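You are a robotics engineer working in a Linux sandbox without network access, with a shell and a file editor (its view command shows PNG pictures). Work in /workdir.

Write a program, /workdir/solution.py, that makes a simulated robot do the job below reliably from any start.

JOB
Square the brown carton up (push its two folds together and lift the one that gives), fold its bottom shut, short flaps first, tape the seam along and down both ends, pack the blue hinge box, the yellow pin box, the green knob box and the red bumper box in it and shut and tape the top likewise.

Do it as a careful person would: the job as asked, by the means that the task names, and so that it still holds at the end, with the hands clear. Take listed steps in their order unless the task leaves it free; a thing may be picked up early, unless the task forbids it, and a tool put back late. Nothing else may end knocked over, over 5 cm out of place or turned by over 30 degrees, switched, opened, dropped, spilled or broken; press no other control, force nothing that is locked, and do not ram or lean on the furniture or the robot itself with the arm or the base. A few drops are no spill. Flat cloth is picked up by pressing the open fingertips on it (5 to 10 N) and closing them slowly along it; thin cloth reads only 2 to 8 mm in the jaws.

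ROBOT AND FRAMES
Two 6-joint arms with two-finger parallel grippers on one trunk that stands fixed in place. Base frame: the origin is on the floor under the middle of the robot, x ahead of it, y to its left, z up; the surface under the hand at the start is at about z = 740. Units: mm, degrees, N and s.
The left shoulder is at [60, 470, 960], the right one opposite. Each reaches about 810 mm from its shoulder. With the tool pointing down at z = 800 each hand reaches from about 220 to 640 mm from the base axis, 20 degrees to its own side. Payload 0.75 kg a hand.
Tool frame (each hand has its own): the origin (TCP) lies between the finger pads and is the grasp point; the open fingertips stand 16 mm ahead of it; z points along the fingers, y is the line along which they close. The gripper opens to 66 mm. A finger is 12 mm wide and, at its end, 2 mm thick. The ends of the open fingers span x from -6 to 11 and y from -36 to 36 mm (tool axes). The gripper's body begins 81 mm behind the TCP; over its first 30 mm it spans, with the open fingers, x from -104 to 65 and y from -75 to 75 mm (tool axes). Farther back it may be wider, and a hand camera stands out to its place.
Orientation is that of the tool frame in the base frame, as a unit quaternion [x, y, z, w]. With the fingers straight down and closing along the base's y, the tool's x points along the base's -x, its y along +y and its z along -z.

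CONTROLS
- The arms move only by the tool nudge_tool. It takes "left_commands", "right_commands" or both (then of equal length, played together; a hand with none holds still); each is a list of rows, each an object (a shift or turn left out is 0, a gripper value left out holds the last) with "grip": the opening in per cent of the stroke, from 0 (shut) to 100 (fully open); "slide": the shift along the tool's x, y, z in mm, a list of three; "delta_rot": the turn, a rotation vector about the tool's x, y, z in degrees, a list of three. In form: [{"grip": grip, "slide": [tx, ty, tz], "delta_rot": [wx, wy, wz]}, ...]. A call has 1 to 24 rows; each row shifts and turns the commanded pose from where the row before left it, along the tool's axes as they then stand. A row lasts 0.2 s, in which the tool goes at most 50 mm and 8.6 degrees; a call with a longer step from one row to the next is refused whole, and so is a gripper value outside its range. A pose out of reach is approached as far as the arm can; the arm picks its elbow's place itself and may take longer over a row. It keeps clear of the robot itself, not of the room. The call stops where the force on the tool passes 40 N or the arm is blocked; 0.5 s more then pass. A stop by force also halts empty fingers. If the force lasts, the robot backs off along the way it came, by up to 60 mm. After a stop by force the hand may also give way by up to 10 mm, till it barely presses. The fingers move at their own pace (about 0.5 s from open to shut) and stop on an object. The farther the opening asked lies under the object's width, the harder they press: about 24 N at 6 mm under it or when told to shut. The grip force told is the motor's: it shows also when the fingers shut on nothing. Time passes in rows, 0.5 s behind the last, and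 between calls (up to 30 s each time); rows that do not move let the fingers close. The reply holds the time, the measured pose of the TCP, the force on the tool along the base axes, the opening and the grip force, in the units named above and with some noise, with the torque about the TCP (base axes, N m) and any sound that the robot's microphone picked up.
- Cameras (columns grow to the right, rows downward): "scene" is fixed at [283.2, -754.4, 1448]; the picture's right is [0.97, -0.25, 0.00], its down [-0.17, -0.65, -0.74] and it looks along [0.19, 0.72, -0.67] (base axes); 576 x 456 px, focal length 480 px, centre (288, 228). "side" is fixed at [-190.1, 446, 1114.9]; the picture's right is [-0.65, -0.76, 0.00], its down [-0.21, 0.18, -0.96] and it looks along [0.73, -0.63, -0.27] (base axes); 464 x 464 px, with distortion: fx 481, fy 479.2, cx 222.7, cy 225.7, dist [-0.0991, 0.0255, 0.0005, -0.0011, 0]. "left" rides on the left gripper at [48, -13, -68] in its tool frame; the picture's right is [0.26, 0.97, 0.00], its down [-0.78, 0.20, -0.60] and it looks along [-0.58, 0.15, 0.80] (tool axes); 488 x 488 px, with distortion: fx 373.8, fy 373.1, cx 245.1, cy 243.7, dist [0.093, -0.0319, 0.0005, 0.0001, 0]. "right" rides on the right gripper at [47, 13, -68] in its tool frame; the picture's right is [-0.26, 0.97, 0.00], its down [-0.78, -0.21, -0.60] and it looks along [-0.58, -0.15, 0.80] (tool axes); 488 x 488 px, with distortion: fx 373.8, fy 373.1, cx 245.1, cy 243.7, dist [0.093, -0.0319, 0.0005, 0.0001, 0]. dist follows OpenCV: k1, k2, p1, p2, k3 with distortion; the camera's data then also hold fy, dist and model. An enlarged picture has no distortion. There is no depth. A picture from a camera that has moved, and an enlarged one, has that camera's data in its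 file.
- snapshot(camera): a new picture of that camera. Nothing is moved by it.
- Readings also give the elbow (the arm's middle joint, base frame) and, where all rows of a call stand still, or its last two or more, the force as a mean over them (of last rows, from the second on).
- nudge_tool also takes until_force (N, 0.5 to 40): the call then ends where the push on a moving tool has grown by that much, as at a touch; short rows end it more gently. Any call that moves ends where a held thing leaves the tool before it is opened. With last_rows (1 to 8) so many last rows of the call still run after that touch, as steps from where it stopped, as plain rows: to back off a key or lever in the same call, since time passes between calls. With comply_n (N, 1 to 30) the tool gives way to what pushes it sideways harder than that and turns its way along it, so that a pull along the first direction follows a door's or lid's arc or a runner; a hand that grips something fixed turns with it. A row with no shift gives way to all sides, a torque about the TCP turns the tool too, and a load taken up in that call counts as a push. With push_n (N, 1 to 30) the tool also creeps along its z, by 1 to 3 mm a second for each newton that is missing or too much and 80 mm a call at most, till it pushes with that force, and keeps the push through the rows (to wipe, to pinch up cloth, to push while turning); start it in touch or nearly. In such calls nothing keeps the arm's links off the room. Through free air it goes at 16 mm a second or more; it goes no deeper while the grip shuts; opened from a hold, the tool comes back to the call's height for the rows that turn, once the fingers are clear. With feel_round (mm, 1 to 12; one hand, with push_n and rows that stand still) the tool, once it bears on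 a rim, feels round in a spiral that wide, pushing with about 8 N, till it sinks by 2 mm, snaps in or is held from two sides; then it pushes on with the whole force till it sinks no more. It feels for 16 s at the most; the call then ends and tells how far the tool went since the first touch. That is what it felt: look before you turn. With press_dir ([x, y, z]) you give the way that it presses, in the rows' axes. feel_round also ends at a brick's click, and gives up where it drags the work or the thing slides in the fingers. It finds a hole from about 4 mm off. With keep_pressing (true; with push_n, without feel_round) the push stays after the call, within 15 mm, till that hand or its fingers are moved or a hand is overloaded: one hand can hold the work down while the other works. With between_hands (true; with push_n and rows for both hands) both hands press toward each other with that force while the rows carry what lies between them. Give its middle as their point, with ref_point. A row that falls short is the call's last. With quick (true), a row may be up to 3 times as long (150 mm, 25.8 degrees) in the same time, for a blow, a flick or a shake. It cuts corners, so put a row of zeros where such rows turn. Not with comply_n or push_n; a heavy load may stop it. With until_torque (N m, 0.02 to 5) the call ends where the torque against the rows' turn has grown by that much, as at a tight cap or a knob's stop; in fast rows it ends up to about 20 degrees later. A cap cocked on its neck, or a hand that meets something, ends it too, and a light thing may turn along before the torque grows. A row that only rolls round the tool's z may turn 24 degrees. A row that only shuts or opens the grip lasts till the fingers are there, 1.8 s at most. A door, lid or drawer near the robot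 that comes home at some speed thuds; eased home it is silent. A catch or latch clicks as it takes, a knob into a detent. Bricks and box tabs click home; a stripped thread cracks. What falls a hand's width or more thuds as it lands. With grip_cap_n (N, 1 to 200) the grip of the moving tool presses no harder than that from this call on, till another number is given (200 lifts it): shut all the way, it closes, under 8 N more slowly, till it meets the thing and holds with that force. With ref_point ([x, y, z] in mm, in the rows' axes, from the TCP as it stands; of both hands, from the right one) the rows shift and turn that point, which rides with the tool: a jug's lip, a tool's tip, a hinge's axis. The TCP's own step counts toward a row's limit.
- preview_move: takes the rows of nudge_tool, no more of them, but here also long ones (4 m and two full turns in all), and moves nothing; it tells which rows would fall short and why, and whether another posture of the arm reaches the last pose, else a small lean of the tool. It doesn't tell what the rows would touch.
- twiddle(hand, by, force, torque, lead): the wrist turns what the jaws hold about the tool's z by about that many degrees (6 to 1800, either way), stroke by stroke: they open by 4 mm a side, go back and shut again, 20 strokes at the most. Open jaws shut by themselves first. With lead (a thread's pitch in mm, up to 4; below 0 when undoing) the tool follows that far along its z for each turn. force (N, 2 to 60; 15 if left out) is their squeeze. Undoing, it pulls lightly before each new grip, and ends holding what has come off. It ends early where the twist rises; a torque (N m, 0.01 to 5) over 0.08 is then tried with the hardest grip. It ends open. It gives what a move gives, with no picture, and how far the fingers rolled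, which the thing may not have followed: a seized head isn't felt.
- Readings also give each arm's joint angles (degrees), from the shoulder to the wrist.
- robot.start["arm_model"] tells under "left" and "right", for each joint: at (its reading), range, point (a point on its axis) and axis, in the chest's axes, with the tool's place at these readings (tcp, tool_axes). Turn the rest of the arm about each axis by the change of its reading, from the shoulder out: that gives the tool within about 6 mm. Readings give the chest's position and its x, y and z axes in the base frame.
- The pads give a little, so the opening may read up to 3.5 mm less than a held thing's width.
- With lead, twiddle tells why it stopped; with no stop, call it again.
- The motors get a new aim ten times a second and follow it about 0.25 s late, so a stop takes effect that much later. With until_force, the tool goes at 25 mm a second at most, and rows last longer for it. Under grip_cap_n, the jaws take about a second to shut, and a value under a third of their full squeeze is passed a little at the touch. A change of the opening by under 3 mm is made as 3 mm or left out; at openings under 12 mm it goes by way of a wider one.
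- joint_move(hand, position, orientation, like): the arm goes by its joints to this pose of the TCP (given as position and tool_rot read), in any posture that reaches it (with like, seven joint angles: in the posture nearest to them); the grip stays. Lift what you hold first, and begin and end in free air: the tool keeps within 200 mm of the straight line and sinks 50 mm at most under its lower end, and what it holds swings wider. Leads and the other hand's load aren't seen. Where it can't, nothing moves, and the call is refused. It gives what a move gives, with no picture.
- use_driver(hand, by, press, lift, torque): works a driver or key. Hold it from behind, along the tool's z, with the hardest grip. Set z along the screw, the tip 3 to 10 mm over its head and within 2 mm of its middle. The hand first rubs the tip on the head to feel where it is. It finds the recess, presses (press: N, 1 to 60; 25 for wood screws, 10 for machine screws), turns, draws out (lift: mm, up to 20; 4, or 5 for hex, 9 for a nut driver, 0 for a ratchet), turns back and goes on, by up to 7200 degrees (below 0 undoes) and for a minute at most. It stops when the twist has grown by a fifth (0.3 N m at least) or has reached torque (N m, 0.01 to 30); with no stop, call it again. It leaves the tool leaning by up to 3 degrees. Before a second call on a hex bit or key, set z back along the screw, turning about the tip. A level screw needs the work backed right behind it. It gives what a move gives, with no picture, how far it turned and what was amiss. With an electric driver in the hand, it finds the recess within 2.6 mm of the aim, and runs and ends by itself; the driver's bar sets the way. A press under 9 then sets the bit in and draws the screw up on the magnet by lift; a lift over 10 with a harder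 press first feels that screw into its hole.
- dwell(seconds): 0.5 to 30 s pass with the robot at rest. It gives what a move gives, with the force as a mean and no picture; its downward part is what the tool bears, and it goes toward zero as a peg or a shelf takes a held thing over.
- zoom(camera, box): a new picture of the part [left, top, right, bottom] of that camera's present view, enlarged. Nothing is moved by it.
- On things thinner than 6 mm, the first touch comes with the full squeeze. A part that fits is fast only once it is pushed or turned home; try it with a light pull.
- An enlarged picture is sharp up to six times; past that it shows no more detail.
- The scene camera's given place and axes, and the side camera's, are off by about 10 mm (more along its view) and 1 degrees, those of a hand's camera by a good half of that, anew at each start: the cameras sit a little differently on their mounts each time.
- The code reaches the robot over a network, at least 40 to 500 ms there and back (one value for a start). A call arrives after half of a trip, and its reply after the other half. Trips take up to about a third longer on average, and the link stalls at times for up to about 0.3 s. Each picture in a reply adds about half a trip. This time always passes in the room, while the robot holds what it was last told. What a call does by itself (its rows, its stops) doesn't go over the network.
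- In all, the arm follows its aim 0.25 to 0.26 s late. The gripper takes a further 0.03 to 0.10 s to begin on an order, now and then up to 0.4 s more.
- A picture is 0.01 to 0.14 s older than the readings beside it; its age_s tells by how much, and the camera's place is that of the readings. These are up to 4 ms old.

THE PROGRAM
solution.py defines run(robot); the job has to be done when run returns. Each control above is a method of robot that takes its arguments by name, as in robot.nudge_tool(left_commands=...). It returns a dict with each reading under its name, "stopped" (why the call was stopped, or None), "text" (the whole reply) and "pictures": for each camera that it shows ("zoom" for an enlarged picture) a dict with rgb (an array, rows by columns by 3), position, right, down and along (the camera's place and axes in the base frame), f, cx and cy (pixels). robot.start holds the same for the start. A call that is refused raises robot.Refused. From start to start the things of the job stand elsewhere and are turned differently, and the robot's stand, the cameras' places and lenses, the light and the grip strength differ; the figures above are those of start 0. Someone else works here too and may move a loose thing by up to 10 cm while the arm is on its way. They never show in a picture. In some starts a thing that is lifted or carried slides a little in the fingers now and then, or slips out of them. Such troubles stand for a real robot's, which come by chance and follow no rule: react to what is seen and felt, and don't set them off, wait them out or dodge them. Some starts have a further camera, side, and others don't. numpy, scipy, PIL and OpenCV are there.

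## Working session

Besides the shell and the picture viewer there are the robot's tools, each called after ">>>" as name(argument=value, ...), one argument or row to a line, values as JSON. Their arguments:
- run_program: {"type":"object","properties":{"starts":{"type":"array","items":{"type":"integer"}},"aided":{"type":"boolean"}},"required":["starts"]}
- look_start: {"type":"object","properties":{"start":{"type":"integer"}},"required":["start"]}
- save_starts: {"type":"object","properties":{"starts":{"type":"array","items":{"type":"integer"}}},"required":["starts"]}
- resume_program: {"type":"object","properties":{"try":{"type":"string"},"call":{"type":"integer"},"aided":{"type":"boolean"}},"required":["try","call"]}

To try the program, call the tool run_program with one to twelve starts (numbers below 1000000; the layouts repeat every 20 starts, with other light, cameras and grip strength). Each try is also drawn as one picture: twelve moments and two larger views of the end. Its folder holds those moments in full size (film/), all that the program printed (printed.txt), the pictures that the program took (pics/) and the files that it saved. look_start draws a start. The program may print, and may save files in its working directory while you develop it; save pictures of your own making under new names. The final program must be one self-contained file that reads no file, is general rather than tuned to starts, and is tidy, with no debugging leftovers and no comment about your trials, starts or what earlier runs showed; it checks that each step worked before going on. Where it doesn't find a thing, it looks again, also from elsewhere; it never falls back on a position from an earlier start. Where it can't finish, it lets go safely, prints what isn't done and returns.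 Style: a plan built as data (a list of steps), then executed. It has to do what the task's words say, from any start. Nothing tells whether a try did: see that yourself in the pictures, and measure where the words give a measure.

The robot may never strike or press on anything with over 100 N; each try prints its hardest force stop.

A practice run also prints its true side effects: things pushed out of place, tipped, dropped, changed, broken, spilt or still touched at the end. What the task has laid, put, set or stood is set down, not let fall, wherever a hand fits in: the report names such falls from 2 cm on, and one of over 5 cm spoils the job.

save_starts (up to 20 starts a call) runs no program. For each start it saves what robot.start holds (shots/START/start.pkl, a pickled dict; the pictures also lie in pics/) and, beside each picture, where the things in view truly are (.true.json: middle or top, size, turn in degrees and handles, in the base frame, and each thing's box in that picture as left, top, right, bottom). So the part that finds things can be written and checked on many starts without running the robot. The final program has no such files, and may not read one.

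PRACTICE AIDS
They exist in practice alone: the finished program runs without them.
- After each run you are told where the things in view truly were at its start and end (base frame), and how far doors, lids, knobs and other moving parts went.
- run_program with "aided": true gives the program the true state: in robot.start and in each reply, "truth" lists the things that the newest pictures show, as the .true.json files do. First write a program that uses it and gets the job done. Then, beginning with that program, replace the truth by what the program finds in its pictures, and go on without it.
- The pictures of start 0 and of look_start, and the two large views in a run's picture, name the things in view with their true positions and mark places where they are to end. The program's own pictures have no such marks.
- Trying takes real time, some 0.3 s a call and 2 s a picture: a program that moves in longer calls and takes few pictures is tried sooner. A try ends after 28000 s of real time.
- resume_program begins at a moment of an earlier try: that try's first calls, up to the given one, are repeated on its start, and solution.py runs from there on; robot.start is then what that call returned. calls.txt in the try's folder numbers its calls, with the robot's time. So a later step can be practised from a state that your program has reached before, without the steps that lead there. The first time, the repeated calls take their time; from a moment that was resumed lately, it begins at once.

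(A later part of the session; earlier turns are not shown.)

>>> run_program(
  starts=[374,416,521,542,563,584,605,626],
  aided=true,
)

```text
start 374: the program ran to its end; ended at 1292 s after 736 calls; force stops 0; side effects: none; picture: runs/104_start374/film.png
truly, at the start (base frame, mm): brown carton middle [449.0, -124.0, 742.0], turned -100.0 degrees; blue hinge box middle [388.0, 191.0, 769.0], turned -88.0 degrees; brown carton inside top [405.0, -116.0, 828.0], turned -100.0 degrees; yellow pin box middle [392.0, 77.0, 764.0], turned -88.0 degrees; green knob box middle [478.0, 194.0, 769.0], turned -88.0 degrees; red bumper box middle [482.0, 79.0, 761.0], turned -88.0 degrees; spares board middle [435.0, 138.0, 744.0], turned -88.0 degrees; brown carton left bottom flap middle [367.0, -74.0, 749.0], turned to 0.0 degrees (shut 90.0, open 0.0); brown carton front bottom flap middle [357.0, -107.0, 742.0], turned to 0.0 degrees (shut 90.0, open 0.0); brown carton back bottom flap middle [327.0, -275.0, 752.0], turned to 0.0 degrees (shut 90.0, open 0.0); brown carton left wall middle [456.0, -90.0, 749.0], turned to 2.0 degrees (shut 90.0, open 0.0); brown carton back wall middle [419.0, -291.0, 752.0], turned to 178.0 degrees (shut 90.0, open 0.0); brown carton left top flap middle [544.0, -106.0, 749.0], turned to 0.0 degrees (shut 90.0, open 0.0); brown carton front top flap middle [542.0, -141.0, 742.0], turned to 0.0 degrees (shut 90.0, open 0.0); brown carton back top flap middle [511.0, -308.0, 752.0], turned to 0.0 degrees (shut 90.0, open 0.0)
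truly, at the end (base frame, mm): brown carton middle [461.0, -149.0, 792.0], turned -50.0 degrees; blue hinge box middle [404.0, -161.0, 767.0], turned -48.0 degrees; brown carton inside top [394.0, -204.0, 748.0], turned -50.0 degrees; yellow pin box middle [411.0, -279.0, 762.0], turned -45.0 degrees; green knob box middle [354.0, -206.0, 766.0], turned -50.0 degrees; red bumper box middle [463.0, -234.0, 760.0], turned -51.0 degrees; red tape gun middle [478.0, -553.0, 769.0], turned 13.0 degrees; brown carton right top flap middle [446.0, -268.0, 839.0], turned to 90.0 degrees (shut 90.0, open 0.0); brown carton right wall middle [474.0, -300.0, 792.0], turned to 88.1 degrees (shut 90.0, open 0.0); brown carton back top flap middle [364.0, -236.0, 843.0], turned to 90.2 degrees (shut 90.0, open 0.0); brown carton front top flap middle [428.0, -176.0, 843.0], turned to 90.3 degrees (shut 90.0, open 0.0); brown carton back wall middle [331.0, -264.0, 792.0], turned to 91.9 degrees (shut 90.0, open 0.0); brown carton back bottom flap middle [364.0, -236.0, 742.0], turned to 90.0 degrees (shut 90.0, open 0.0); carton leaflet middle [757.0, -206.0, 873.0], turned -97.0 degrees; brown carton left top flap middle [347.0, -145.0, 839.0], turned to 90.0 degrees (shut 90.0, open 0.0); brown carton front bottom flap middle [428.0, -176.0, 742.0], turned to 90.0 degrees (shut 90.0, open 0.0)
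truly, parts that move: brown carton left bottom flap turns from 90 (shut) to 0 (open) degrees: 0 at the start, 0 to 128 on the way, 89.7 at the end; brown carton front bottom flap turns from 90 (shut) to 0 (open) degrees: 0 at the start, -1.4 to 90.3 on the way, 90 at the end; brown carton back bottom flap turns from 90 (shut) to 0 (open) degrees: 0 at the start, -2.5 to 90.3 on the way, 90 at the end; brown carton left wall turns from 90 (shut) to 0 (open) degrees: 2 at the start, 2 to 135 on the way, 88.1 at the end; brown carton back wall turns from 90 (shut) to 0 (open) degrees: 178 at the start, 45 to 178 on the way, 91.9 at the end; brown carton left top flap turns from 90 (shut) to 0 (open) degrees: 0 at the start, -1 to 124.9 on the way, 90 at the end; brown carton front top flap turns from 90 (shut) to 0 (open) degrees: 0 at the start, -3.5 to 90.5 on the way, 90.3 at the end; brown carton back top flap turns from 90 (shut) to 0 (open) degrees: 0 at the start, -8 to 90.3 on the way, 90.2 at the end
Done: the carton is packed and taped at both ends.
end 736 [396, -206, 792] yaw130 k-2 u[90, 90, 90, 90]

start 416: the program ran to its end; ended at 1529 s after 840 calls; force stops 0; side effects: none; picture: runs/104_start416/film.png
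truly, at the start (base frame, mm): brown carton middle [463.0, -189.0, 742.0], turned -83.0 degrees; blue hinge box middle [356.0, 166.0, 769.0], turned -69.0 degrees; brown carton inside top [418.0, -194.0, 828.0], turned -83.0 degrees; yellow pin box middle [397.0, 59.0, 764.0], turned -69.0 degrees; green knob box middle [440.0, 199.0, 769.0], turned -69.0 degrees; red bumper box middle [481.0, 92.0, 761.0], turned -69.0 degrees; spares board middle [417.0, 131.0, 744.0], turned -69.0 degrees; brown carton left bottom flap middle [369.0, -164.0, 749.0], turned to 0.0 degrees (shut 90.0, open 0.0); brown carton front bottom flap middle [369.0, -200.0, 742.0], turned to 0.0 degrees (shut 90.0, open 0.0); brown carton left wall middle [459.0, -154.0, 749.0], turned to 2.0 degrees (shut 90.0, open 0.0); brown carton back bottom flap middle [389.0, -368.0, 752.0], turned to 0.0 degrees (shut 90.0, open 0.0); brown carton left top flap middle [548.0, -144.0, 749.0], turned to 0.0 degrees (shut 90.0, open 0.0); brown carton front top flap middle [556.0, -178.0, 742.0], turned to 0.0 degrees (shut 90.0, open 0.0); brown carton back wall middle [482.0, -358.0, 752.0], turned to 178.0 degrees (shut 90.0, open 0.0); brown carton right bottom flap middle [397.0, -403.0, 745.0], turned to -0.0 degrees (shut 90.0, open 0.0); brown carton right wall middle [486.0, -393.0, 745.0], turned to 2.0 degrees (shut 90.0, open 0.0)
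truly, at the end (base frame, mm): brown carton middle [463.0, -151.0, 792.0], turned -49.0 degrees; blue hinge box middle [403.0, -160.0, 767.0], turned -50.0 degrees; brown carton inside top [398.0, -208.0, 748.0], turned -49.0 degrees; yellow pin box middle [405.0, -271.0, 762.0], turned -46.0 degrees; green knob box middle [356.0, -209.0, 766.0], turned -51.0 degrees; red bumper box middle [460.0, -227.0, 760.0], turned -49.0 degrees; red tape gun middle [473.0, -575.0, 769.0], turned 8.0 degrees; brown carton right top flap middle [449.0, -265.0, 839.0], turned to 90.0 degrees (shut 90.0, open 0.0); brown carton right wall middle [476.0, -298.0, 792.0], turned to 91.1 degrees (shut 90.0, open 0.0); brown carton back top flap middle [362.0, -234.0, 843.0], turned to 90.2 degrees (shut 90.0, open 0.0); brown carton front top flap middle [430.0, -179.0, 843.0], turned to 90.3 degrees (shut 90.0, open 0.0); brown carton right bottom flap middle [449.0, -265.0, 745.0], turned to 89.7 degrees (shut 90.0, open 0.0); brown carton back wall middle [330.0, -262.0, 792.0], turned to 88.9 degrees (shut 90.0, open 0.0); carton leaflet middle [732.0, -219.0, 873.0], turned -87.0 degrees; brown carton back bottom flap middle [362.0, -234.0, 742.0], turned to 90.0 degrees (shut 90.0, open 0.0); brown carton left top flap middle [344.0, -147.0, 839.0], turned to 90.0 degrees (shut 90.0, open 0.0)
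truly, parts that move: brown carton left bottom flap turns from 90 (shut) to 0 (open) degrees: 0 at the start, 0 to 126 on the way, 89.7 at the end; brown carton front bottom flap turns from 90 (shut) to 0 (open) degrees: 0 at the start, -0.7 to 90.3 on the way, 90 at the end; brown carton left wall turns from 90 (shut) to 0 (open) degrees: 2 at the start, 2 to 135 on the way, 91.1 at the end; brown carton back bottom flap turns from 90 (shut) to 0 (open) degrees: 0 at the start, 0 to 90.3 on the way, 90 at the end; brown carton left top flap turns from 90 (shut) to 0 (open) degrees: 0 at the start, -0.7 to 124.1 on the way, 90 at the end; brown carton front top flap turns from 90 (shut) to 0 (open) degrees: 0 at the start, -5.4 to 90.3 on the way, 90.3 at the end; brown carton back wall turns from 90 (shut) to 0 (open) degrees: 178 at the start, 45 to 178 on the way, 88.9 at the end; brown carton right bottom flap turns from 90 (shut) to 0 (open) degrees: -0 at the start, -0 to 132.8 on the way, 89.7 at the end
Could not fold the bottom's far flap: the far flap does not fold.
Could not hold the bottom's short flaps flat: the fingers miss the short flaps' edges.
Done: the carton is packed and taped at both ends.
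end 840 [396, -206, 792] yaw131 k1 u[90, 90, 90, 90]

start 521: the program ran to its end; ended at 1363 s after 736 calls; force stops 0; side effects: none; picture: runs/104_start521/film.png
truly, at the start (base frame, mm): brown carton middle [467.0, -139.0, 742.0], turned -100.0 degrees; blue hinge box middle [405.0, 196.0, 769.0], turned -94.0 degrees; brown carton inside top [423.0, -131.0, 828.0], turned -100.0 degrees; yellow pin box middle [397.0, 81.0, 764.0], turned -94.0 degrees; green knob box middle [495.0, 189.0, 769.0], turned -94.0 degrees; red bumper box middle [487.0, 75.0, 761.0], turned -94.0 degrees; spares board middle [446.0, 138.0, 744.0], turned -94.0 degrees; brown carton back bottom flap middle [346.0, -290.0, 752.0], turned to 0.0 degrees (shut 90.0, open 0.0); brown carton front bottom flap middle [375.0, -123.0, 742.0], turned to 0.0 degrees (shut 90.0, open 0.0); brown carton left bottom flap middle [384.0, -89.0, 749.0], turned to 0.0 degrees (shut 90.0, open 0.0); brown carton right bottom flap middle [344.0, -326.0, 745.0], turned to -0.0 degrees (shut 90.0, open 0.0); brown carton back wall middle [439.0, -306.0, 752.0], turned to 178.0 degrees (shut 90.0, open 0.0); brown carton left wall middle [473.0, -104.0, 749.0], turned to 2.0 degrees (shut 90.0, open 0.0); brown carton right wall middle [433.0, -341.0, 745.0], turned to 2.0 degrees (shut 90.0, open 0.0); brown carton back top flap middle [531.0, -322.0, 752.0], turned to 0.0 degrees (shut 90.0, open 0.0); brown carton left top flap middle [562.0, -119.0, 749.0], turned to 0.0 degrees (shut 90.0, open 0.0)
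truly, at the end (base frame, mm): brown carton middle [455.0, -147.0, 792.0], turned -50.0 degrees; blue hinge box middle [383.0, -152.0, 767.0], turned -39.0 degrees; brown carton inside top [389.0, -203.0, 748.0], turned -50.0 degrees; yellow pin box middle [404.0, -276.0, 762.0], turned -45.0 degrees; green knob box middle [344.0, -205.0, 767.0], turned -48.0 degrees; red bumper box middle [455.0, -230.0, 760.0], turned -50.0 degrees; red tape gun middle [487.0, -538.0, 769.0], turned 5.0 degrees; spares board middle [446.0, 138.0, 744.0], turned -94.0 degrees; brown carton right wall middle [469.0, -297.0, 792.0], turned to 88.5 degrees (shut 90.0, open 0.0)
truly, parts that move: brown carton back bottom flap turns from 90 (shut) to 0 (open) degrees: 0 at the start, -1.6 to 90.4 on the way, 90 at the end; brown carton front bottom flap turns from 90 (shut) to 0 (open) degrees: 0 at the start, -0.9 to 90.3 on the way, 90 at the end; brown carton left bottom flap turns from 90 (shut) to 0 (open) degrees: 0 at the start, 0 to 126 on the way, 89.7 at the end; brown carton right bottom flap turns from 90 (shut) to 0 (open) degrees: -0 at the start, -0 to 132.2 on the way, 89.7 at the end; brown carton back wall turns from 90 (shut) to 0 (open) degrees: 178 at the start, 45 to 178 on the way, 91.5 at the end; brown carton left wall turns from 90 (shut) to 0 (open) degrees: 2 at the start, 2 to 135 on the way, 88.5 at the end; brown carton right wall turns from 90 (shut) to 0 (open) degrees: 2 at the start, 2 to 135 on the way, 88.5 at the end; brown carton back top flap turns from 90 (shut) to 0 (open) degrees: 0 at the start, -7.7 to 90.3 on the way, 90.2 at the end
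Done: the carton is packed and taped at both ends.
end 736

start 542: the program ran to its end; ended at 1324 s after 744 calls; force stops 0; side effects: none; picture: runs/104_start542/film.png
truly, at the start (base frame, mm): brown carton middle [435.0, -176.0, 742.0], turned -86.0 degrees; blue hinge box middle [395.0, 180.0, 769.0], turned -90.0 degrees; brown carton inside top [391.0, -180.0, 828.0], turned -86.0 degrees; yellow pin box middle [395.0, 65.0, 764.0], turned -90.0 degrees; green knob box middle [485.0, 180.0, 769.0], turned -90.0 degrees; red bumper box middle [485.0, 65.0, 761.0], turned -90.0 degrees; brown carton left bottom flap middle [343.0, -148.0, 749.0], turned to 0.0 degrees (shut 90.0, open 0.0); brown carton front bottom flap middle [342.0, -183.0, 742.0], turned to 0.0 degrees (shut 90.0, open 0.0); brown carton left wall middle [433.0, -141.0, 749.0], turned to 2.0 degrees (shut 90.0, open 0.0); spares board middle [440.0, 125.0, 744.0], turned -90.0 degrees; brown carton left top flap middle [522.0, -134.0, 749.0], turned to 0.0 degrees (shut 90.0, open 0.0); brown carton back bottom flap middle [355.0, -353.0, 752.0], turned to 0.0 degrees (shut 90.0, open 0.0); brown carton front top flap middle [529.0, -169.0, 742.0], turned to 0.0 degrees (shut 90.0, open 0.0); brown carton back wall middle [448.0, -346.0, 752.0], turned to 178.0 degrees (shut 90.0, open 0.0); brown carton right bottom flap middle [361.0, -387.0, 745.0], turned to -0.0 degrees (shut 90.0, open 0.0); brown carton right wall middle [451.0, -381.0, 745.0], turned to 2.0 degrees (shut 90.0, open 0.0)
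truly, at the end (base frame, mm): brown carton middle [453.0, -148.0, 792.0], turned -50.0 degrees; blue hinge box middle [399.0, -163.0, 766.0], turned -49.0 degrees; brown carton inside top [386.0, -204.0, 748.0], turned -50.0 degrees; yellow pin box middle [397.0, -275.0, 762.0], turned -49.0 degrees; green knob box middle [347.0, -209.0, 766.0], turned -49.0 degrees; red bumper box middle [451.0, -235.0, 760.0], turned -50.0 degrees; red tape gun middle [472.0, -586.0, 769.0], turned 0.0 degrees; brown carton right top flap middle [438.0, -266.0, 839.0], turned to 90.0 degrees (shut 90.0, open 0.0); brown carton right wall middle [467.0, -298.0, 792.0], turned to 88.6 degrees (shut 90.0, open 0.0); brown carton back top flap middle [356.0, -235.0, 843.0], turned to 90.2 degrees (shut 90.0, open 0.0); brown carton front top flap middle [420.0, -176.0, 843.0], turned to 90.3 degrees (shut 90.0, open 0.0); brown carton back wall middle [323.0, -263.0, 792.0], turned to 91.4 degrees (shut 90.0, open 0.0); brown carton back bottom flap middle [356.0, -235.0, 742.0], turned to 90.0 degrees (shut 90.0, open 0.0); brown carton left top flap middle [337.0, -145.0, 839.0], turned to 90.0 degrees (shut 90.0, open 0.0); carton leaflet middle [763.0, -198.0, 873.0], turned -99.0 degrees; spares board middle [440.0, 125.0, 744.0], turned -90.0 degrees
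truly, parts that move: brown carton left bottom flap turns from 90 (shut) to 0 (open) degrees: 0 at the start, 0 to 127.1 on the way, 89.7 at the end; brown carton front bottom flap turns from 90 (shut) to 0 (open) degrees: 0 at the start, -0.7 to 90.3 on the way, 90 at the end; brown carton left wall turns from 90 (shut) to 0 (open) degrees: 2 at the start, 2 to 135 on the way, 88.6 at the end; brown carton left top flap turns from 90 (shut) to 0 (open) degrees: 0 at the start, 0 to 125.2 on the way, 90 at the end; brown carton back bottom flap turns from 90 (shut) to 0 (open) degrees: 0 at the start, -1.4 to 90.3 on the way, 90 at the end; brown carton front top flap turns from 90 (shut) to 0 (open) degrees: 0 at the start, -3.6 to 90.5 on the way, 90.3 at the end; brown carton back wall turns from 90 (shut) to 0 (open) degrees: 178 at the start, 45 to 178 on the way, 91.4 at the end; brown carton right bottom flap turns from 90 (shut) to 0 (open) degrees: -0 at the start, -0 to 132.9 on the way, 89.7 at the end
Done: the carton is packed and taped at both ends.
end 744 [388, -205, 792] yaw130 k-1 u[90, 90, 90, 90]

start 563: the program ran to its end; ended at 1338 s after 745 calls; force stops 0; side effects: none; picture: runs/104_start563/film.png
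truly, at the start (base frame, mm): brown carton middle [427.0, -151.0, 742.0], turned -87.0 degrees; blue hinge box middle [378.0, 180.0, 769.0], turned -83.0 degrees; brown carton inside top [382.0, -153.0, 828.0], turned -87.0 degrees; yellow pin box middle [392.0, 66.0, 764.0], turned -83.0 degrees; green knob box middle [467.0, 191.0, 769.0], turned -83.0 degrees; red bumper box middle [481.0, 76.0, 761.0], turned -83.0 degrees; brown carton front bottom flap middle [333.0, -155.0, 742.0], turned to 0.0 degrees (shut 90.0, open 0.0); brown carton left bottom flap middle [336.0, -120.0, 749.0], turned to 0.0 degrees (shut 90.0, open 0.0); brown carton left wall middle [425.0, -116.0, 749.0], turned to 2.0 degrees (shut 90.0, open 0.0); brown carton back bottom flap middle [341.0, -325.0, 752.0], turned to 0.0 degrees (shut 90.0, open 0.0); brown carton back wall middle [435.0, -320.0, 752.0], turned to 178.0 degrees (shut 90.0, open 0.0); spares board middle [429.0, 131.0, 744.0], turned -83.0 degrees; brown carton left top flap middle [515.0, -112.0, 749.0], turned to 0.0 degrees (shut 90.0, open 0.0); brown carton front top flap middle [521.0, -146.0, 742.0], turned to 0.0 degrees (shut 90.0, open 0.0); brown carton right bottom flap middle [347.0, -360.0, 745.0], turned to -0.0 degrees (shut 90.0, open 0.0); brown carton back top flap middle [528.0, -316.0, 752.0], turned to 0.0 degrees (shut 90.0, open 0.0)
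truly, at the end (base frame, mm): brown carton middle [457.0, -149.0, 792.0], turned -49.0 degrees; blue hinge box middle [399.0, -161.0, 767.0], turned -48.0 degrees; brown carton inside top [392.0, -206.0, 748.0], turned -49.0 degrees; yellow pin box middle [404.0, -279.0, 762.0], turned -48.0 degrees; green knob box middle [354.0, -209.0, 766.0], turned -50.0 degrees; red bumper box middle [460.0, -236.0, 760.0], turned -50.0 degrees; red tape gun middle [489.0, -572.0, 769.0], turned 8.0 degrees; brown carton right top flap middle [443.0, -266.0, 839.0], turned to 90.0 degrees (shut 90.0, open 0.0); brown carton right wall middle [472.0, -298.0, 792.0], turned to 89.4 degrees (shut 90.0, open 0.0); brown carton back top flap middle [360.0, -236.0, 843.0], turned to 90.2 degrees (shut 90.0, open 0.0); brown carton right bottom flap middle [443.0, -266.0, 745.0], turned to 89.7 degrees (shut 90.0, open 0.0); carton leaflet middle [698.0, -216.0, 873.0], turned -92.0 degrees; brown carton front top flap middle [424.0, -177.0, 843.0], turned to 90.3 degrees (shut 90.0, open 0.0); brown carton back wall middle [327.0, -264.0, 792.0], turned to 90.6 degrees (shut 90.0, open 0.0); brown carton back bottom flap middle [360.0, -236.0, 742.0], turned to 90.0 degrees (shut 90.0, open 0.0); brown carton left top flap middle [341.0, -147.0, 839.0], turned to 90.0 degrees (shut 90.0, open 0.0)
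truly, parts that move: brown carton front bottom flap turns from 90 (shut) to 0 (open) degrees: 0 at the start, -0.3 to 90.3 on the way, 90 at the end; brown carton left bottom flap turns from 90 (shut) to 0 (open) degrees: 0 at the start, 0 to 127.1 on the way, 89.7 at the end; brown carton left wall turns from 90 (shut) to 0 (open) degrees: 2 at the start, 2 to 135 on the way, 89.4 at the end; brown carton back bottom flap turns from 90 (shut) to 0 (open) degrees: 0 at the start, 0 to 90.5 on the way, 90 at the end; brown carton back wall turns from 90 (shut) to 0 (open) degrees: 178 at the start, 45 to 178 on the way, 90.6 at the end; brown carton left top flap turns from 90 (shut) to 0 (open) degrees: 0 at the start, 0 to 125.2 on the way, 90 at the end; brown carton front top flap turns from 90 (shut) to 0 (open) degrees: 0 at the start, -3.4 to 90.5 on the way, 90.3 at the end; brown carton right bottom flap turns from 90 (shut) to 0 (open) degrees: -0 at the start, -0 to 132.4 on the way, 89.7 at the end
Done: the carton is packed and taped at both ends.
end 745 [392, -206, 792] yaw131 k-1 u[90, 90, 90, 90]

start 584: the program ran to its end; ended at 1521 s after 726 calls; force stops 0; side effects: none; picture: runs/104_start584/film.png
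truly, at the start (base frame, mm): brown carton middle [453.0, -137.0, 742.0], turned -90.0 degrees; blue hinge box middle [404.0, 186.0, 769.0], turned -92.0 degrees; brown carton inside top [409.0, -137.0, 828.0], turned -90.0 degrees; yellow pin box middle [400.0, 71.0, 764.0], turned -92.0 degrees; green knob box middle [494.0, 183.0, 769.0], turned -92.0 degrees; red bumper box middle [490.0, 68.0, 761.0], turned -92.0 degrees; spares board middle [447.0, 130.0, 744.0], turned -92.0 degrees; brown carton left bottom flap middle [364.0, -102.0, 749.0], turned to 0.0 degrees (shut 90.0, open 0.0); brown carton front bottom flap middle [360.0, -137.0, 742.0], turned to 0.0 degrees (shut 90.0, open 0.0); brown carton left wall middle [454.0, -102.0, 749.0], turned to 2.0 degrees (shut 90.0, open 0.0); brown carton back bottom flap middle [358.0, -307.0, 752.0], turned to 0.0 degrees (shut 90.0, open 0.0); brown carton back wall middle [452.0, -307.0, 752.0], turned to 178.0 degrees (shut 90.0, open 0.0); brown carton right bottom flap middle [362.0, -342.0, 745.0], turned to -0.0 degrees (shut 90.0, open 0.0); brown carton left top flap middle [544.0, -103.0, 749.0], turned to 0.0 degrees (shut 90.0, open 0.0); brown carton front top flap middle [547.0, -138.0, 742.0], turned to 0.0 degrees (shut 90.0, open 0.0); brown carton right wall middle [452.0, -343.0, 745.0], turned to 2.0 degrees (shut 90.0, open 0.0)
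truly, at the end (base frame, mm): brown carton middle [459.0, -150.0, 792.0], turned -51.0 degrees; blue hinge box middle [400.0, -163.0, 767.0], turned -50.0 degrees; brown carton inside top [392.0, -206.0, 748.0], turned -51.0 degrees; yellow pin box middle [401.0, -280.0, 762.0], turned -46.0 degrees; green knob box middle [354.0, -214.0, 766.0], turned -51.0 degrees; red bumper box middle [457.0, -239.0, 760.0], turned -50.0 degrees; red tape gun middle [472.0, -553.0, 769.0], turned -1.0 degrees; brown carton right wall middle [471.0, -302.0, 792.0], turned to 88.0 degrees (shut 90.0, open 0.0); spares board middle [447.0, 130.0, 744.0], turned -92.0 degrees; brown carton right top flap middle [443.0, -269.0, 839.0], turned to 90.0 degrees (shut 90.0, open 0.0)
truly, parts that move: brown carton left bottom flap turns from 90 (shut) to 0 (open) degrees: 0 at the start, 0 to 127.7 on the way, 89.7 at the end; brown carton front bottom flap turns from 90 (shut) to 0 (open) degrees: 0 at the start, -0.2 to 90.3 on the way, 90 at the end; brown carton left wall turns from 90 (shut) to 0 (open) degrees: 2 at the start, 2 to 135 on the way, 88 at the end; brown carton back bottom flap turns from 90 (shut) to 0 (open) degrees: 0 at the start, -0.4 to 90.4 on the way, 90 at the end; brown carton back wall turns from 90 (shut) to 0 (open) degrees: 178 at the start, 45 to 178 on the way, 92 at the end; brown carton right bottom flap turns from 90 (shut) to 0 (open) degrees: -0 at the start, -0 to 132.3 on the way, 89.7 at the end; brown carton left top flap turns from 90 (shut) to 0 (open) degrees: 0 at the start, -0.2 to 125.1 on the way, 90 at the end; brown carton front top flap turns from 90 (shut) to 0 (open) degrees: 0 at the start, -4.2 to 90.3 on the way, 90.3 at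 the end
Done: the carton is packed and taped at both ends.
end 726 [394, -208, 792] yaw129 k-2 u[90, 90, 90, 90]

start 605: the program ran to its end; ended at 1285 s after 750 calls; force stops 0; side effects: none; picture: runs/104_start605/film.png
truly, at the start (base frame, mm): brown carton middle [431.0, -179.0, 742.0], turned -107.0 degrees; blue hinge box middle [412.0, 192.0, 769.0], turned -97.0 degrees; brown carton inside top [388.0, -166.0, 828.0], turned -107.0 degrees; yellow pin box middle [397.0, 78.0, 764.0], turned -97.0 degrees; green knob box middle [502.0, 181.0, 769.0], turned -97.0 degrees; red bumper box middle [487.0, 66.0, 761.0], turned -97.0 degrees; brown carton left bottom flap middle [356.0, -119.0, 749.0], turned to 0.0 degrees (shut 90.0, open 0.0); brown carton front bottom flap middle [341.0, -151.0, 742.0], turned to 0.0 degrees (shut 90.0, open 0.0); brown carton left wall middle [441.0, -146.0, 749.0], turned to 2.0 degrees (shut 90.0, open 0.0); spares board middle [450.0, 132.0, 744.0], turned -97.0 degrees; brown carton back bottom flap middle [291.0, -314.0, 752.0], turned to 0.0 degrees (shut 90.0, open 0.0); brown carton back wall middle [381.0, -342.0, 752.0], turned to 178.0 degrees (shut 90.0, open 0.0); brown carton right bottom flap middle [284.0, -348.0, 745.0], turned to -0.0 degrees (shut 90.0, open 0.0); brown carton left top flap middle [527.0, -173.0, 749.0], turned to 0.0 degrees (shut 90.0, open 0.0); brown carton front top flap middle [521.0, -207.0, 742.0], turned to 0.0 degrees (shut 90.0, open 0.0); brown carton right wall middle [370.0, -375.0, 745.0], turned to 2.0 degrees (shut 90.0, open 0.0)
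truly, at the end (base frame, mm): brown carton middle [464.0, -147.0, 792.0], turned -51.0 degrees; blue hinge box middle [407.0, -167.0, 766.0], turned -50.0 degrees; brown carton inside top [397.0, -202.0, 748.0], turned -51.0 degrees; yellow pin box middle [407.0, -282.0, 762.0], turned -45.0 degrees; green knob box middle [356.0, -207.0, 766.0], turned -55.0 degrees; red bumper box middle [457.0, -234.0, 760.0], turned -51.0 degrees; brown carton right top flap middle [447.0, -266.0, 839.0], turned to 90.0 degrees (shut 90.0, open 0.0); red tape gun middle [478.0, -572.0, 769.0], turned -1.0 degrees; brown carton right wall middle [475.0, -299.0, 792.0], turned to 88.0 degrees (shut 90.0, open 0.0); brown carton back top flap middle [366.0, -234.0, 843.0], turned to 90.2 degrees (shut 90.0, open 0.0); brown carton front top flap middle [430.0, -175.0, 843.0], turned to 90.3 degrees (shut 90.0, open 0.0); brown carton back wall middle [333.0, -261.0, 792.0], turned to 92.0 degrees (shut 90.0, open 0.0); carton leaflet middle [728.0, -196.0, 873.0], turned -86.0 degrees; brown carton back bottom flap middle [366.0, -234.0, 742.0], turned to 90.0 degrees (shut 90.0, open 0.0); brown carton left top flap middle [350.0, -142.0, 839.0], turned to 90.0 degrees (shut 90.0, open 0.0); brown carton front bottom flap middle [430.0, -175.0, 742.0], turned to 90.0 degrees (shut 90.0, open 0.0)
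truly, parts that move: brown carton left bottom flap turns from 90 (shut) to 0 (open) degrees: 0 at the start, 0 to 130.2 on the way, 89.7 at the end; brown carton front bottom flap turns from 90 (shut) to 0 (open) degrees: 0 at the start, -0.8 to 90.3 on the way, 90 at the end; brown carton left wall turns from 90 (shut) to 0 (open) degrees: 2 at the start, 2 to 135 on the way, 88 at the end; brown carton back bottom flap turns from 90 (shut) to 0 (open) degrees: 0 at the start, -1.2 to 90.4 on the way, 90 at the end; brown carton back wall turns from 90 (shut) to 0 (open) degrees: 178 at the start, 45 to 178 on the way, 92 at the end; brown carton right bottom flap turns from 90 (shut) to 0 (open) degrees: -0 at the start, -0 to 132.5 on the way, 89.7 at the end; brown carton left top flap turns from 90 (shut) to 0 (open) degrees: 0 at the start, 0 to 125.3 on the way, 90 at the end; brown carton front top flap turns from 90 (shut) to 0 (open) degrees: 0 at the start, -4 to 90.5 on the way, 90.3 at the end
Done: the carton is packed and taped at both ends.
end 750 [398, -204, 792] yaw129 k-2 u[90, 90, 90, 90]

start 626: the program ran to its end; ended at 1281 s after 727 calls; force stops 0; side effects: none; picture: runs/104_start626/film.png
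truly, at the start (base frame, mm): brown carton middle [458.0, -142.0, 742.0], turned -89.0 degrees; blue hinge box middle [367.0, 197.0, 769.0], turned -74.0 degrees; brown carton inside top [414.0, -143.0, 828.0], turned -89.0 degrees; yellow pin box middle [398.0, 87.0, 764.0], turned -74.0 degrees; green knob box middle [454.0, 222.0, 769.0], turned -74.0 degrees; red bumper box middle [485.0, 111.0, 761.0], turned -74.0 degrees; spares board middle [425.0, 156.0, 744.0], turned -74.0 degrees; brown carton left bottom flap middle [367.0, -109.0, 749.0], turned to 0.0 degrees (shut 90.0, open 0.0); brown carton front bottom flap middle [364.0, -144.0, 742.0], turned to 0.0 degrees (shut 90.0, open 0.0); brown carton left wall middle [457.0, -107.0, 749.0], turned to 2.0 degrees (shut 90.0, open 0.0); brown carton back bottom flap middle [368.0, -314.0, 752.0], turned to 0.0 degrees (shut 90.0, open 0.0); brown carton left top flap middle [547.0, -105.0, 749.0], turned to 0.0 degrees (shut 90.0, open 0.0); brown carton right bottom flap middle [373.0, -349.0, 745.0], turned to -0.0 degrees (shut 90.0, open 0.0); brown carton back wall middle [462.0, -312.0, 752.0], turned to 178.0 degrees (shut 90.0, open 0.0); brown carton front top flap middle [552.0, -140.0, 742.0], turned to 0.0 degrees (shut 90.0, open 0.0)
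truly, at the end (base frame, mm): brown carton middle [462.0, -144.0, 792.0], turned -49.0 degrees; blue hinge box middle [403.0, -159.0, 767.0], turned -48.0 degrees; brown carton inside top [396.0, -201.0, 748.0], turned -49.0 degrees; yellow pin box middle [407.0, -273.0, 762.0], turned -44.0 degrees; green knob box middle [358.0, -209.0, 766.0], turned -50.0 degrees; red bumper box middle [459.0, -229.0, 760.0], turned -49.0 degrees; red tape gun middle [468.0, -532.0, 769.0], turned 5.0 degrees; spares board middle [425.0, 156.0, 744.0], turned -74.0 degrees; brown carton right wall middle [478.0, -295.0, 792.0], turned to 88.3 degrees (shut 90.0, open 0.0); brown carton right top flap middle [449.0, -263.0, 839.0], turned to 90.0 degrees (shut 90.0, open 0.0)
truly, parts that move: brown carton left bottom flap turns from 90 (shut) to 0 (open) degrees: 0 at the start, 0 to 125.9 on the way, 89.7 at the end; brown carton front bottom flap turns from 90 (shut) to 0 (open) degrees: 0 at the start, -0.2 to 90.3 on the way, 90 at the end; brown carton left wall turns from 90 (shut) to 0 (open) degrees: 2 at the start, 2 to 135 on the way, 88.3 at the end; brown carton back bottom flap turns from 90 (shut) to 0 (open) degrees: 0 at the start, -0.6 to 90.4 on the way, 90 at the end; brown carton left top flap turns from 90 (shut) to 0 (open) degrees: 0 at the start, -1.5 to 123.7 on the way, 90 at the end; brown carton right bottom flap turns from 90 (shut) to 0 (open) degrees: -0 at the start, -0 to 132.9 on the way, 89.7 at the end; brown carton back wall turns from 90 (shut) to 0 (open) degrees: 178 at the start, 45 to 178 on the way, 91.7 at the end; brown carton front top flap turns from 90 (shut) to 0 (open) degrees: 0 at the start, -4.7 to 90.5 on the way, 90.3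 at the end
Done: the carton is packed and taped at both ends.
end 727 [398, -203, 792] yaw131 k-2 u[90, 90, 90, 90]
```

```bash
cd /workdir; awk '/^== 4 /,/^== 8 /' runs/104_start416/notes.txt | cut -c1-190 | head -70
```

```text
== 4 bring the carton into place
#152 pinched Re[0,-1,-5] f[-1,-1,6] w3 | d[4,-3,0] r[0,0,0] k1 u[74,0,78,0]
#159 saw carton q0.24 at[384,-189,876] 128 moved[-1,-4] -1 err[-2,-2,0] -0.4 k3/2 u[75,0,76,0]/[74,-1,78,0]
-- 05.ck call 160 21s peak9 [386,-187,876] yaw128 k2 u[74,-1,78,0]
== 5 hold the bottom's short flaps flat
#174 wedged twist 7 Re[-1,0,-2] f[-1,-1,5] w59 | d[3,-3,17] r[-1,9,6] k-0 u[96,-1,108,0]
#178 saw carton q0.00 at[384,-189,876] 128 moved[0,0] 0 err[0,-3,-17] -5.9 k3/-0 u[90,0,90,0]/[97,-1,109,0]
#181 saw carton q0.14 at[374,-180,876] 133 moved[-10,9] 5 err[-10,5,-17] -1.2 k-1/-0 u[90,0,90,0]/[97,-1,109,0]
-- 06.ck call 182 42s peak11 [385,-186,893] yaw134 k-0 u[97,-1,109,0]
== 6 fold the bottom's far flap
#188 goal 12 felt 14 torque 460 tip [ 55.  -70.3 124.8] Le[-3,-2,3] f[-4,-3,-5] w65 Re[-1,-3,-4] f[0,1,5] w58 | d[-11,-2,16] r[-1,8,3] k-1 u[97,-1,108,13]
#189 goal 26 felt 21 torque 426 tip [ 53.9 -61.3 121.1] Le[3,1,6] f[-3,-7,-11] w65 Re[-1,-5,-4] f[1,2,5] w58 | d[-12,-1,15] r[-1,7,3] k-1 u[97,-1,108,21]
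#190 goal 33 felt 34 torque 471 tip [ 54.5 -47.4 112.3] Le[-3,-3,3] f[-4,-4,-5] w65 Re[-2,-4,-5] f[1,2,5] w58 | d[-11,0,14] r[0,7,3] k-1 u[97,-1,108,36]
#191 goal 46 felt 42 torque 452 tip [ 54.3 -39.4 105.6] Le[-2,-3,8] f[-2,-6,-11] w65 Re[-2,-4,-5] f[1,2,6] w58 | d[-10,0,15] r[0,8,3] k-1 u[97,-1,108,45]
#193 goal 54 felt 42 torque 487 tip [ 52.6 -38.7 105.2] Le[2,-2,16] f[0,-10,-18] w66 Re[-2,-5,-5] f[2,2,7] w58 | d[-11,0,14] r[0,7,3] k-1 u[97,-1,108,45]
#195 goal 54 felt 43 torque 577 tip [ 52.5 -37.8 104.6] Le[1,-2,16] f[2,-14,-23] w66 Re[-2,-6,-6] f[1,2,11] w58 | d[-12,1,14] r[0,7,3] k-1 u[98,-1,108,46]
#197 goal 55 felt 44 torque 667 tip [ 52.6 -36.4 104.7] Le[0,-3,17] f[1,-15,-23] w66 Re[-2,-7,-6] f[4,5,10] w58 | d[-12,2,14] r[0,7,3] k-2 u[98,-1,109,46]
#199 goal 56 felt 44 torque 757 tip [ 53.2 -36.3 104.5] Le[0,-2,17] f[1,-17,-24] w66 Re[-2,-7,-6] f[2,4,13] w59 | d[-11,1,15] r[0,7,4] k-1 u[98,-1,109,46]
#201 goal 56 felt 44 torque 847 tip [ 53.9 -36.4 104.5] Le[0,-2,17] f[0,-17,-20] w66 Re[-2,-6,-6] f[1,2,15] w59 | d[-11,1,15] r[0,8,4] k-1 u[98,-1,110,47]
#203 goal 56 felt 45 torque 850 tip [ 54.3 -35.3 104.2] Le[-1,-2,17] f[0,-16,-26] w66 Re[-2,-6,-6] f[1,3,14] w59 | d[-11,1,15] r[0,8,4] k-1 u[98,-1,110,47]
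#205 goal 57 felt 46 torque 850 tip [ 55.1 -33.6 104.2] Le[-3,-3,17] f[4,-23,-31] w66 Re[-2,-6,-6] f[1,3,15] w59 | d[-10,2,15] r[-1,8,5] k-1 u[98,-1,110,47]
#207 goal 58 felt 46 torque 850 tip [ 54.6 -33.3 104.1] Le[-3,-3,18] f[1,-17,-22] w66 Re[-2,-7,-6] f[1,3,15] w59 | d[-11,2,15] r[-1,8,5] k-1 u[99,-1,110,47]
#209 goal 58 felt 47 torque 850 tip [ 55.4 -32.4 103.6] Le[-4,-3,18] f[2,-18,-22] w66 Re[-2,-6,-6] f[1,2,15] w59 | d[-10,2,16] r[-1,8,6] k-0 u[99,-1,111,48]
#211 goal 59 felt 47 torque 850 tip [ 55.5 -31.8 103.7] Le[-4,-3,19] f[2,-20,-23] w66 Re[-2,-6,-7] f[1,2,16] w59 | d[-10,2,16] r[-1,8,6] k-0 u[99,-1,110,48]
FAILED 6 fold the bottom's far flap at #211: the far flap does not fold
#211 let go
#211 failed Le[-4,-3,19] f[2,-20,-23] w66 Re[-2,-6,-7] f[1,2,16] w59 | d[-10,2,16] r[-1,8,6] k-0 u[99,-1,110,48]
#221 let go done | d[-9,-1,0] r[0,0,3] k1 u[82,-1,87,26]
#225 saw carton q0.23 at[379,-189,876] 135 moved[5,-9] 2 err[-2,-3,0] -0.4 k1/1 u[84,0,87,26]/[82,-1,87,26]
== 4 bring the carton into place
#229 pinched Re[-2,-1,-3] f[0,0,4] w3 | d[0,-4,0] r[0,0,0] k1 u[82,0,87,26]
#236 saw carton q0.23 at[384,-186,876] 129 moved[-1,-1] -0 err[-2,-3,0] -0.4 k1/1 u[75,0,87,26]/[82,0,87,26]
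-- 05.ck call 237 19s peak8 [387,-184,876] yaw129 k1 u[82,0,87,26]
== 5 hold the bottom's short flaps flat
FAILED 5 hold the bottom's short flaps flat at #247: the fingers miss the short flaps' edges
#247 let go
#247 failed Re[-1,2,-1] f[-1,-1,2] w63 | d[3,-3,0] r[0,0,0] k1 u[93,0,98,25]
#253 let go done | d[3,-3,0] r[0,0,0] k1 u[82,0,87,25]
#257 saw carton q0.22 at[382,-185,876] 129 moved[-2,1] -0 err[-2,-3,0] -0.2 k2/1 u[83,0,86,26]/[82,0,87,25]
== 4 bring the carton into place
-- 05.ck call 258 2s peak4 [385,-182,876] yaw129 k1 u[82,0,87,25]
== 5 hold the bottom's short flaps flat
#267 wedged twist 7 Re[-1,0,-2] f[-1,-1,2] w59 | d[7,-2,0] r[0,0,5] k-1 u[90,0,95,25]
#270 saw carton q0.27 at[375,-183,876] 134 moved[-7,2] 5 err[-4,-4,0] -0.4 k-1/-1 u[90,0,90,24]/[90,0,95,25]
-- 06.ck call 271 31s peak16 [379,-179,877] yaw134 k-1 u[90,0,96,25]
== 6 fold the bottom's far flap
#277 goal 36 felt 35 torque 460 tip [ 54.9 -48.  108.9] Le[-1,-1,3] f[0,-4,-8] w65 Re[-2,-1,-4] f[-1,-1,4] w56 | d[0,-5,0] r[0,0,0] k-1 u[88,0,93,40]
#278 goal 47 felt 49 torque 463 tip [ 57.7 -34.6  97.3] Le[-7,-3,1] f[2,-11,-13] w65 Re[-2,-1,-4] f[0,-1,4] w56 | d[0,-5,0] r[0,0,0] k-1 u[88,0,93,54]
#279 goal 61 felt 60 torque 423 tip [ 56.2 -33.   83.2] Le[-2,-1,2] f[-1,-5,-6] w66 Re[-3,-2,-5] f[0,0,3] w56 | d[0,-4,0] r[0,0,0] k-1 u[89,0,93,65]
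#280 goal 72 felt 68 torque 430 tip [ 56.1 -32.6  73.3] Le[-1,1,2] f[0,-5,-14] w66 Re[-3,-2,-5] f[1,1,4] w56 | d[0,-4,0] r[0,0,0] k-1 u[89,0,93,74]
#282 goal 80 felt 77 torque 462 tip [ 56.3 -32.   63.5] Le[-1,1,1] f[6,-14,-18] w66 Re[-4,-3,-6] f[1,1,6] w56 | d[0,-3,0] r[0,0,0] k-1 u[90,0,94,84]
#284 goal 88 felt 83 torque 484 tip [ 56.7 -32.   57.3] Le[-1,1,3] f[3,-6,-13] w66 Re[-3,-3,-6] f[1,1,8] w56 | d[0,-3,1] r[0,0,0] k-1 u[90,0,94,90]
#291 saw carton q0.28 at[374,-186,876] 134 moved[-1,-3] 0 err[-3,-4,0] -0.1 k-1/-1 u[90,0,90,90]/[90,0,90,90]
-- 07.ck call 292 55s peak18 [377,-181,876] yaw134 k-1 u[90,0,90,90]
== 7 fold the bottom's near flap
#296 goal 15 felt 15 force 6.0 Le[-2,0,4] f[-3,-6,-21] w66 Re[-1,-1,-2] f[5,5,-2] w66 | d[0,-3,0] r[0,0,0] k-1 u[90,16,90,90]
#297 goal 30 felt 29 force 5.7 Le[-2,0,4] f[-2,-5,-21] w66 Re[-1,-1,-2] f[2,2,-1] w66 | d[0,-3,0] r[0,0,0] k-1 u[90,31,90,90]
#298 goal 44 felt 44 force 5.5 Le[-2,-1,3] f[0,-5,-22] w66 Re[0,-1,0] f[2,2,-5] w66 | d[0,-3,0] r[0,0,0] k-1 u[90,45,90,90]
#299 goal 59 felt 58 force 5.2 Le[-3,-2,4] f[1,-5,-22] w66 Re[0,0,0] f[1,0,-5] w65 | d[-1,-4,0] r[0,0,1] k-1 u[90,60,90,90]
#300 goal 73 felt 71 force 5.0 Le[-4,-2,3] f[0,0,-17] w66 Re[1,1,1] f[2,1,-8] w65 | d[0,-4,0] r[0,0,0] k-1 u[90,74,90,90]
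#301 goal 86 felt 84 force 5.0 Le[-4,-2,3] f[-1,1,-17] w66 Re[1,1,0] f[0,0,-6] w65 | d[-1,-4,0] r[0,0,0] k-1 u[90,87,90,90]
#303 left off Le[3,2,-2] f[-2,3,-2] w66 Re[-1,0,0] f[-3,-2,-13] w65 | d[0,-2,0] r[0,0,0] k-1 u[90,90,90,90]
#312 saw carton q0.30 at[374,-186,876] 134 moved[5,3] 0 err[-3,-4,0] -0.3 k-1/-1 u[90,90,90,90]/[90,90,90,90]
-- 08.ck call 313 61s peak24 [377,-181,876] yaw134 k-1 u[90,90,90,90]
== 8 hold the bottom shut
```

```bash
cd /workdir && cat src/55_shut.py
```

```text
# ---------------------------------------------------------------- folding an end shut

def on_flap(side, angle, radius, gap=0.0):
    """A point on an upper flap's outer face, in the carton's frame, and that face's normal."""
    out = (X, Y, -X, -Y)[side]
    reach, crease = (Carton.FLANK, Carton.LONG_CREASE) if side % 2 else (Carton.END, Carton.SHORT_CREASE)
    normal, along = out * cos(angle) + Z * sin(angle), Z * cos(angle) - out * sin(angle)
    return (reach - Carton.CARD / 2) * out + crease * Z + radius * along + (2 + gap) * normal, normal


def fold_short_flaps(job):
    """Both hands bend the short flaps far past flat, since the card springs back."""
    rig, carton = job.rig, job.carton

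    def push(hand, angle, force=0.0, gap=0.0):
        side = Carton.LEFT if hand == "left" else Carton.RIGHT
        point, normal = on_flap(side, angle, np.interp(angle, (0, 90), (65, 55)), gap)
        along = down(-SIDE[hand] * X, np.interp(angle, (0, 135), (40, 64)))
        return (carton.pose @ fingertip(point, along, Z)).pushing(-force * carton.pose.R @ normal)

    paths = {h: [push(h, 0, 0, 25)] + [push(h, a, 4 * min(1, a / 50)) for a in np.linspace(0, 124, 14)] for h in HANDS}
    for hand in HANDS:
        rig.grip(hand, 0)
        rig.travel(hand, *paths[hand])
    rig.move_both(paths, step=8)
    rig.wait(4)
    note(job, "overbent")
    rig.move_both({h: [push(h, 105), push(h, 85), push(h, 60), push(h, 60).back(90)] for h in HANDS}, step=12)
    carton.upper[Carton.SHORT] = 75
    rig.park("left")
    see(job, job.carton)
    if carton.upper[Carton.SHORT].min() < 55:
        raise Failed("a short flap does not stay folded")


def wedge_short_flaps(job):
    """The right hand's jaws open between the short flaps' edges, clear of the far flap, and take them down flat."""
    rig, carton = job.rig, job.carton
    if carton.upper[Carton.FAR] > 40:   # it keeps them down already
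        return

    def wedge(z, twist):
        return carton.pose @ fingertip(vec(0, 37, z), -Z, rz(twist) @ -Y)

    angle = np.maximum(carton.upper[Carton.SHORT], 70).mean()
    depth = 2 + (Carton.END - Carton.CARD / 2 - Carton.FLAP * sin(angle) - 34.5) / 0.445   # the fingers taper
    entry, end = Carton.SHORT_CREASE + Carton.FLAP * cos(angle) - depth, Carton.SHORT_CREASE - 2 - depth
    twist = max(range(-12, 13),
                key=lambda t: min(2.5, rig.arms["right"].room([wedge(175, t), wedge(20, t)])) - abs(t) / 20)
    rig.grip("right", 36)
    rig.travel("right", wedge(175, twist), wedge(20, twist))
    rig.move("right", wedge(100, twist))
    rig.settle(["right"], 1.5)
    rig.move("right", wedge(entry, twist), step=10)
    rig.grip("right", 66)
    rig.move("right", *[wedge(z, twist).pushing(-3 * Z) for z in (min(entry, end + 9), end)], step=5)
    job.wedged = True
    if rig.width("right") > 63:
        raise Failed("the fingers miss the short flaps' edges")
    rig.grip("right", rig.width("right") + 3)
    for force in (2, 4, 6, 8):
        rig.move("right", wedge(end, twist).pushing(-force * Z))
        if rig.pose("right").p[2] < rig.aimed("right").p[2] + 2:
            break
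    rig.move("right", wedge(end, twist).pushing(-2 * Z))
    carton.upper[Carton.SHORT] = 90
    note(job, f"wedged twist {twist}")
    see(job, carton, "left")


def keep_wedge(job):
    """Ease or press the wedge: too deep, its hand is in the far flap's way; too high, the short flaps are."""
    aimed = job.rig.aimed("right")
    high = job.rig.pose("right").p[2] - aimed.p[2]
    if job.wedged and not -5 < high < 3:
        job.rig.move("right", aimed.pushing(np.clip(aimed.force - 0.35 * high * Z, -8, 5)))


CRADLE = axes((-0.71, 0.36, -0.6), y=vec(0, 0.857, 0.515))   # one finger on the far flap, one beside the far wall
UPPER_TIP, LOWER_TIP = vec(3, 34, 16), vec(3, -34, 16)


def far_radius(angle):
    """The finger starts near the flap's edge and slides inward, so that the other one clears the wall."""
    return np.interp(angle, (20, 55, 85), (72, 61, 55))


def push_far(pose, angle, force=0.0, gap=0.0, inward=0.0):
    point, _ = on_flap(Carton.FAR, angle, far_radius(angle), gap)
    _, normal = on_flap(Carton.FAR, angle - np.interp(angle, (10, 30, 75, 90), (0, 6, 6, 0)), 0)
    return (pose @ Pose(point + 55 * X - CRADLE @ UPPER_TIP, CRADLE)).pushing(pose.R @ (inward * Y - force * normal))


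def push_near(pose, angle, force=0.0, gap=0.0):
    point, _ = on_flap(Carton.NEAR, angle, np.interp(angle, (35, 90), (75, 53)), gap)
    _, normal = on_flap(Carton.NEAR, min(90, angle + 18), 0)
    return (pose @ fingertip(point - 45 * X, -Z, X, -1)).pushing(-force * pose.R @ normal)


def hold_seam(pose, up=0.0, force=0.0, x=45.0):
    """The left hand's open fingers, one on each long flap."""
    return (pose @ fingertip(vec(x, 0, Carton.LID + up), down(-X, 40), Z)).pushing(-force * Z)


def flap_angle(side, tip):
    """How far a long flap is folded that a fingertip (in the carton's frame) lies on."""
    return atan2(Carton.FLANK - tip[1] * (1 if side == Carton.NEAR else -1), tip[2] - Carton.LONG_CREASE)


def spring(angle, rest):
    """The share of its full torque that a flap, at rest at one angle, puts up at another."""
    return np.clip((angle - rest) / max(10, rest), 0, 1)


def fold_far_flap(job):
    """The left hand folds the far flap, while the right hand keeps the carton from sliding."""
    rig, carton, pose = job.rig, job.carton, job.carton.pose
    angle = rest = carton.upper[Carton.FAR]
    rig.grip("left", 66)
    rig.travel("left", push_far(pose, rest, gap=25), *[push_far(pose, a) for a in np.linspace(rest, 90, 7)])
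    rig.move("left", push_far(pose, rest), step=8)
    torque = 460.0
    for _ in range(14):
        keep_wedge(job)
        goal = min(angle + 12, 88)
        rig.move("left", *[push_far(pose, a, torque / far_radius(a) * spring(a, rest))
                           for a in np.linspace(angle, goal, 4)[1:]], step=7)
        angle = carton.upper[Carton.FAR] = max(rest, flap_angle(Carton.FAR, pose.inv()(rig.pose("left")(UPPER_TIP))))
        note(job, f"goal {goal:.0f} felt {angle:.0f} torque {torque:.0f} tip {pose.inv()(rig.pose('left')(UPPER_TIP))}")
        if angle >= 80:
            break
        torque = np.clip(torque + np.clip((goal - angle - 1) * 12, -60, 90), 250, 850)
    else:
        raise Failed("the far flap does not fold")
    rig.move("left", push_far(pose, 90, 12, inward=1), step=6)
    carton.upper[[*Carton.SHORT, Carton.FAR]] = 90
    if job.wedged:
        pull_wedge(job)
    see(job, carton)
    carton.pose = pose


def pull_wedge(job):
    job.wedged, pose = False, job.rig.aimed("right")
    job.rig.grip("right", 40)
    job.rig.move("right", pose + 25 * Z, pose + 145 * Z, step=15)


def hold_flaps(job):
    """The left hand presses both long flaps down, also anew when a stop has let it go slack."""
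    rig, pose = job.rig, job.carton.pose
    if not job.flaps_held:
        rig.grip("left", 66)
        rig.travel("left", hold_seam(pose, 35, x=50), hold_seam(pose))
    if not rig.push["left"].any():
        rig.anchor("left")
        rig.move("left", hold_seam(pose, 8), hold_seam(pose), hold_seam(pose, force=18), step=6)
    job.flaps_held, job.carton.upper = True, np.full(4, 90.0)


def fold_near_flap(job):
    """The right hand folds the near flap against the left hand, which then holds both down."""
    rig, carton = job.rig, job.carton
    first = carton.pose

    def felt():   # the left hand's lower finger lies on the far wall
        carton.pose = first + first.R[:, 1] * (first.inv()(rig.pose("left")(LOWER_TIP))[1] + Carton.FLANK + 2)
        return carton.pose

    pose, force = felt(), 6.0
    angle = rest = carton.upper[Carton.NEAR]
    rig.grip("right", 66)
    rig.travel("right", push_near(pose, rest, gap=22) + 50 * Z, *[push_near(pose, a) for a in np.linspace(rest, 90, 7)])
    rig.move("right", push_near(pose, rest, gap=22), push_near(pose, rest), step=10)
    for _ in range(12):
        goal = min(angle + 15, 90)
        path = [push_near(pose, a, force * spring(a, rest)) for a in np.linspace(angle, goal, 4)[1:]]
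        rig.move_both({"right": path,
                       "left": [push_far(first, 90, 12, inward=1.5 - p.force @ first.R[:, 1]) for p in path]}, step=7)
        pose = felt()
        angle = carton.upper[Carton.NEAR] = max(rest, flap_angle(Carton.NEAR, pose.inv()(rig.pose("right")(LOWER_TIP))))
        note(job, f"goal {goal:.0f} felt {angle:.0f} force {force:.1f}")
        if angle >= 80:
            break
        force = np.clip(force + np.clip((goal - angle - 3) * 0.1, -1, 1), 5, 11)
    else:
        raise Failed("the near flap does not fold")
    rig.move_both({"right": [push_near(pose, 90, 16)], "left": [push_far(first, 90, 9, inward=1)]}, step=5)
    pose, carton.upper[Carton.NEAR] = felt(), 90
    away = [push_far(pose, 90, gap=gap) - 20 * pose.R[:, 1] for gap in (25, 60)]
    rig.move("left", push_far(pose, 90), *away, step=10)
    note(job, "left off")
    hold_flaps(job)
    rig.move("right", push_near(pose, 90), push_near(pose, 90, gap=50), step=10)
    see(job, job.carton)
    if max(carton.pose.inv()(rig.pose("left")([UPPER_TIP, LOWER_TIP]))[:, 2]) > Carton.LID + 14:
        job.flaps_held = False
        raise Failed("the long flaps do not lie flat")
```

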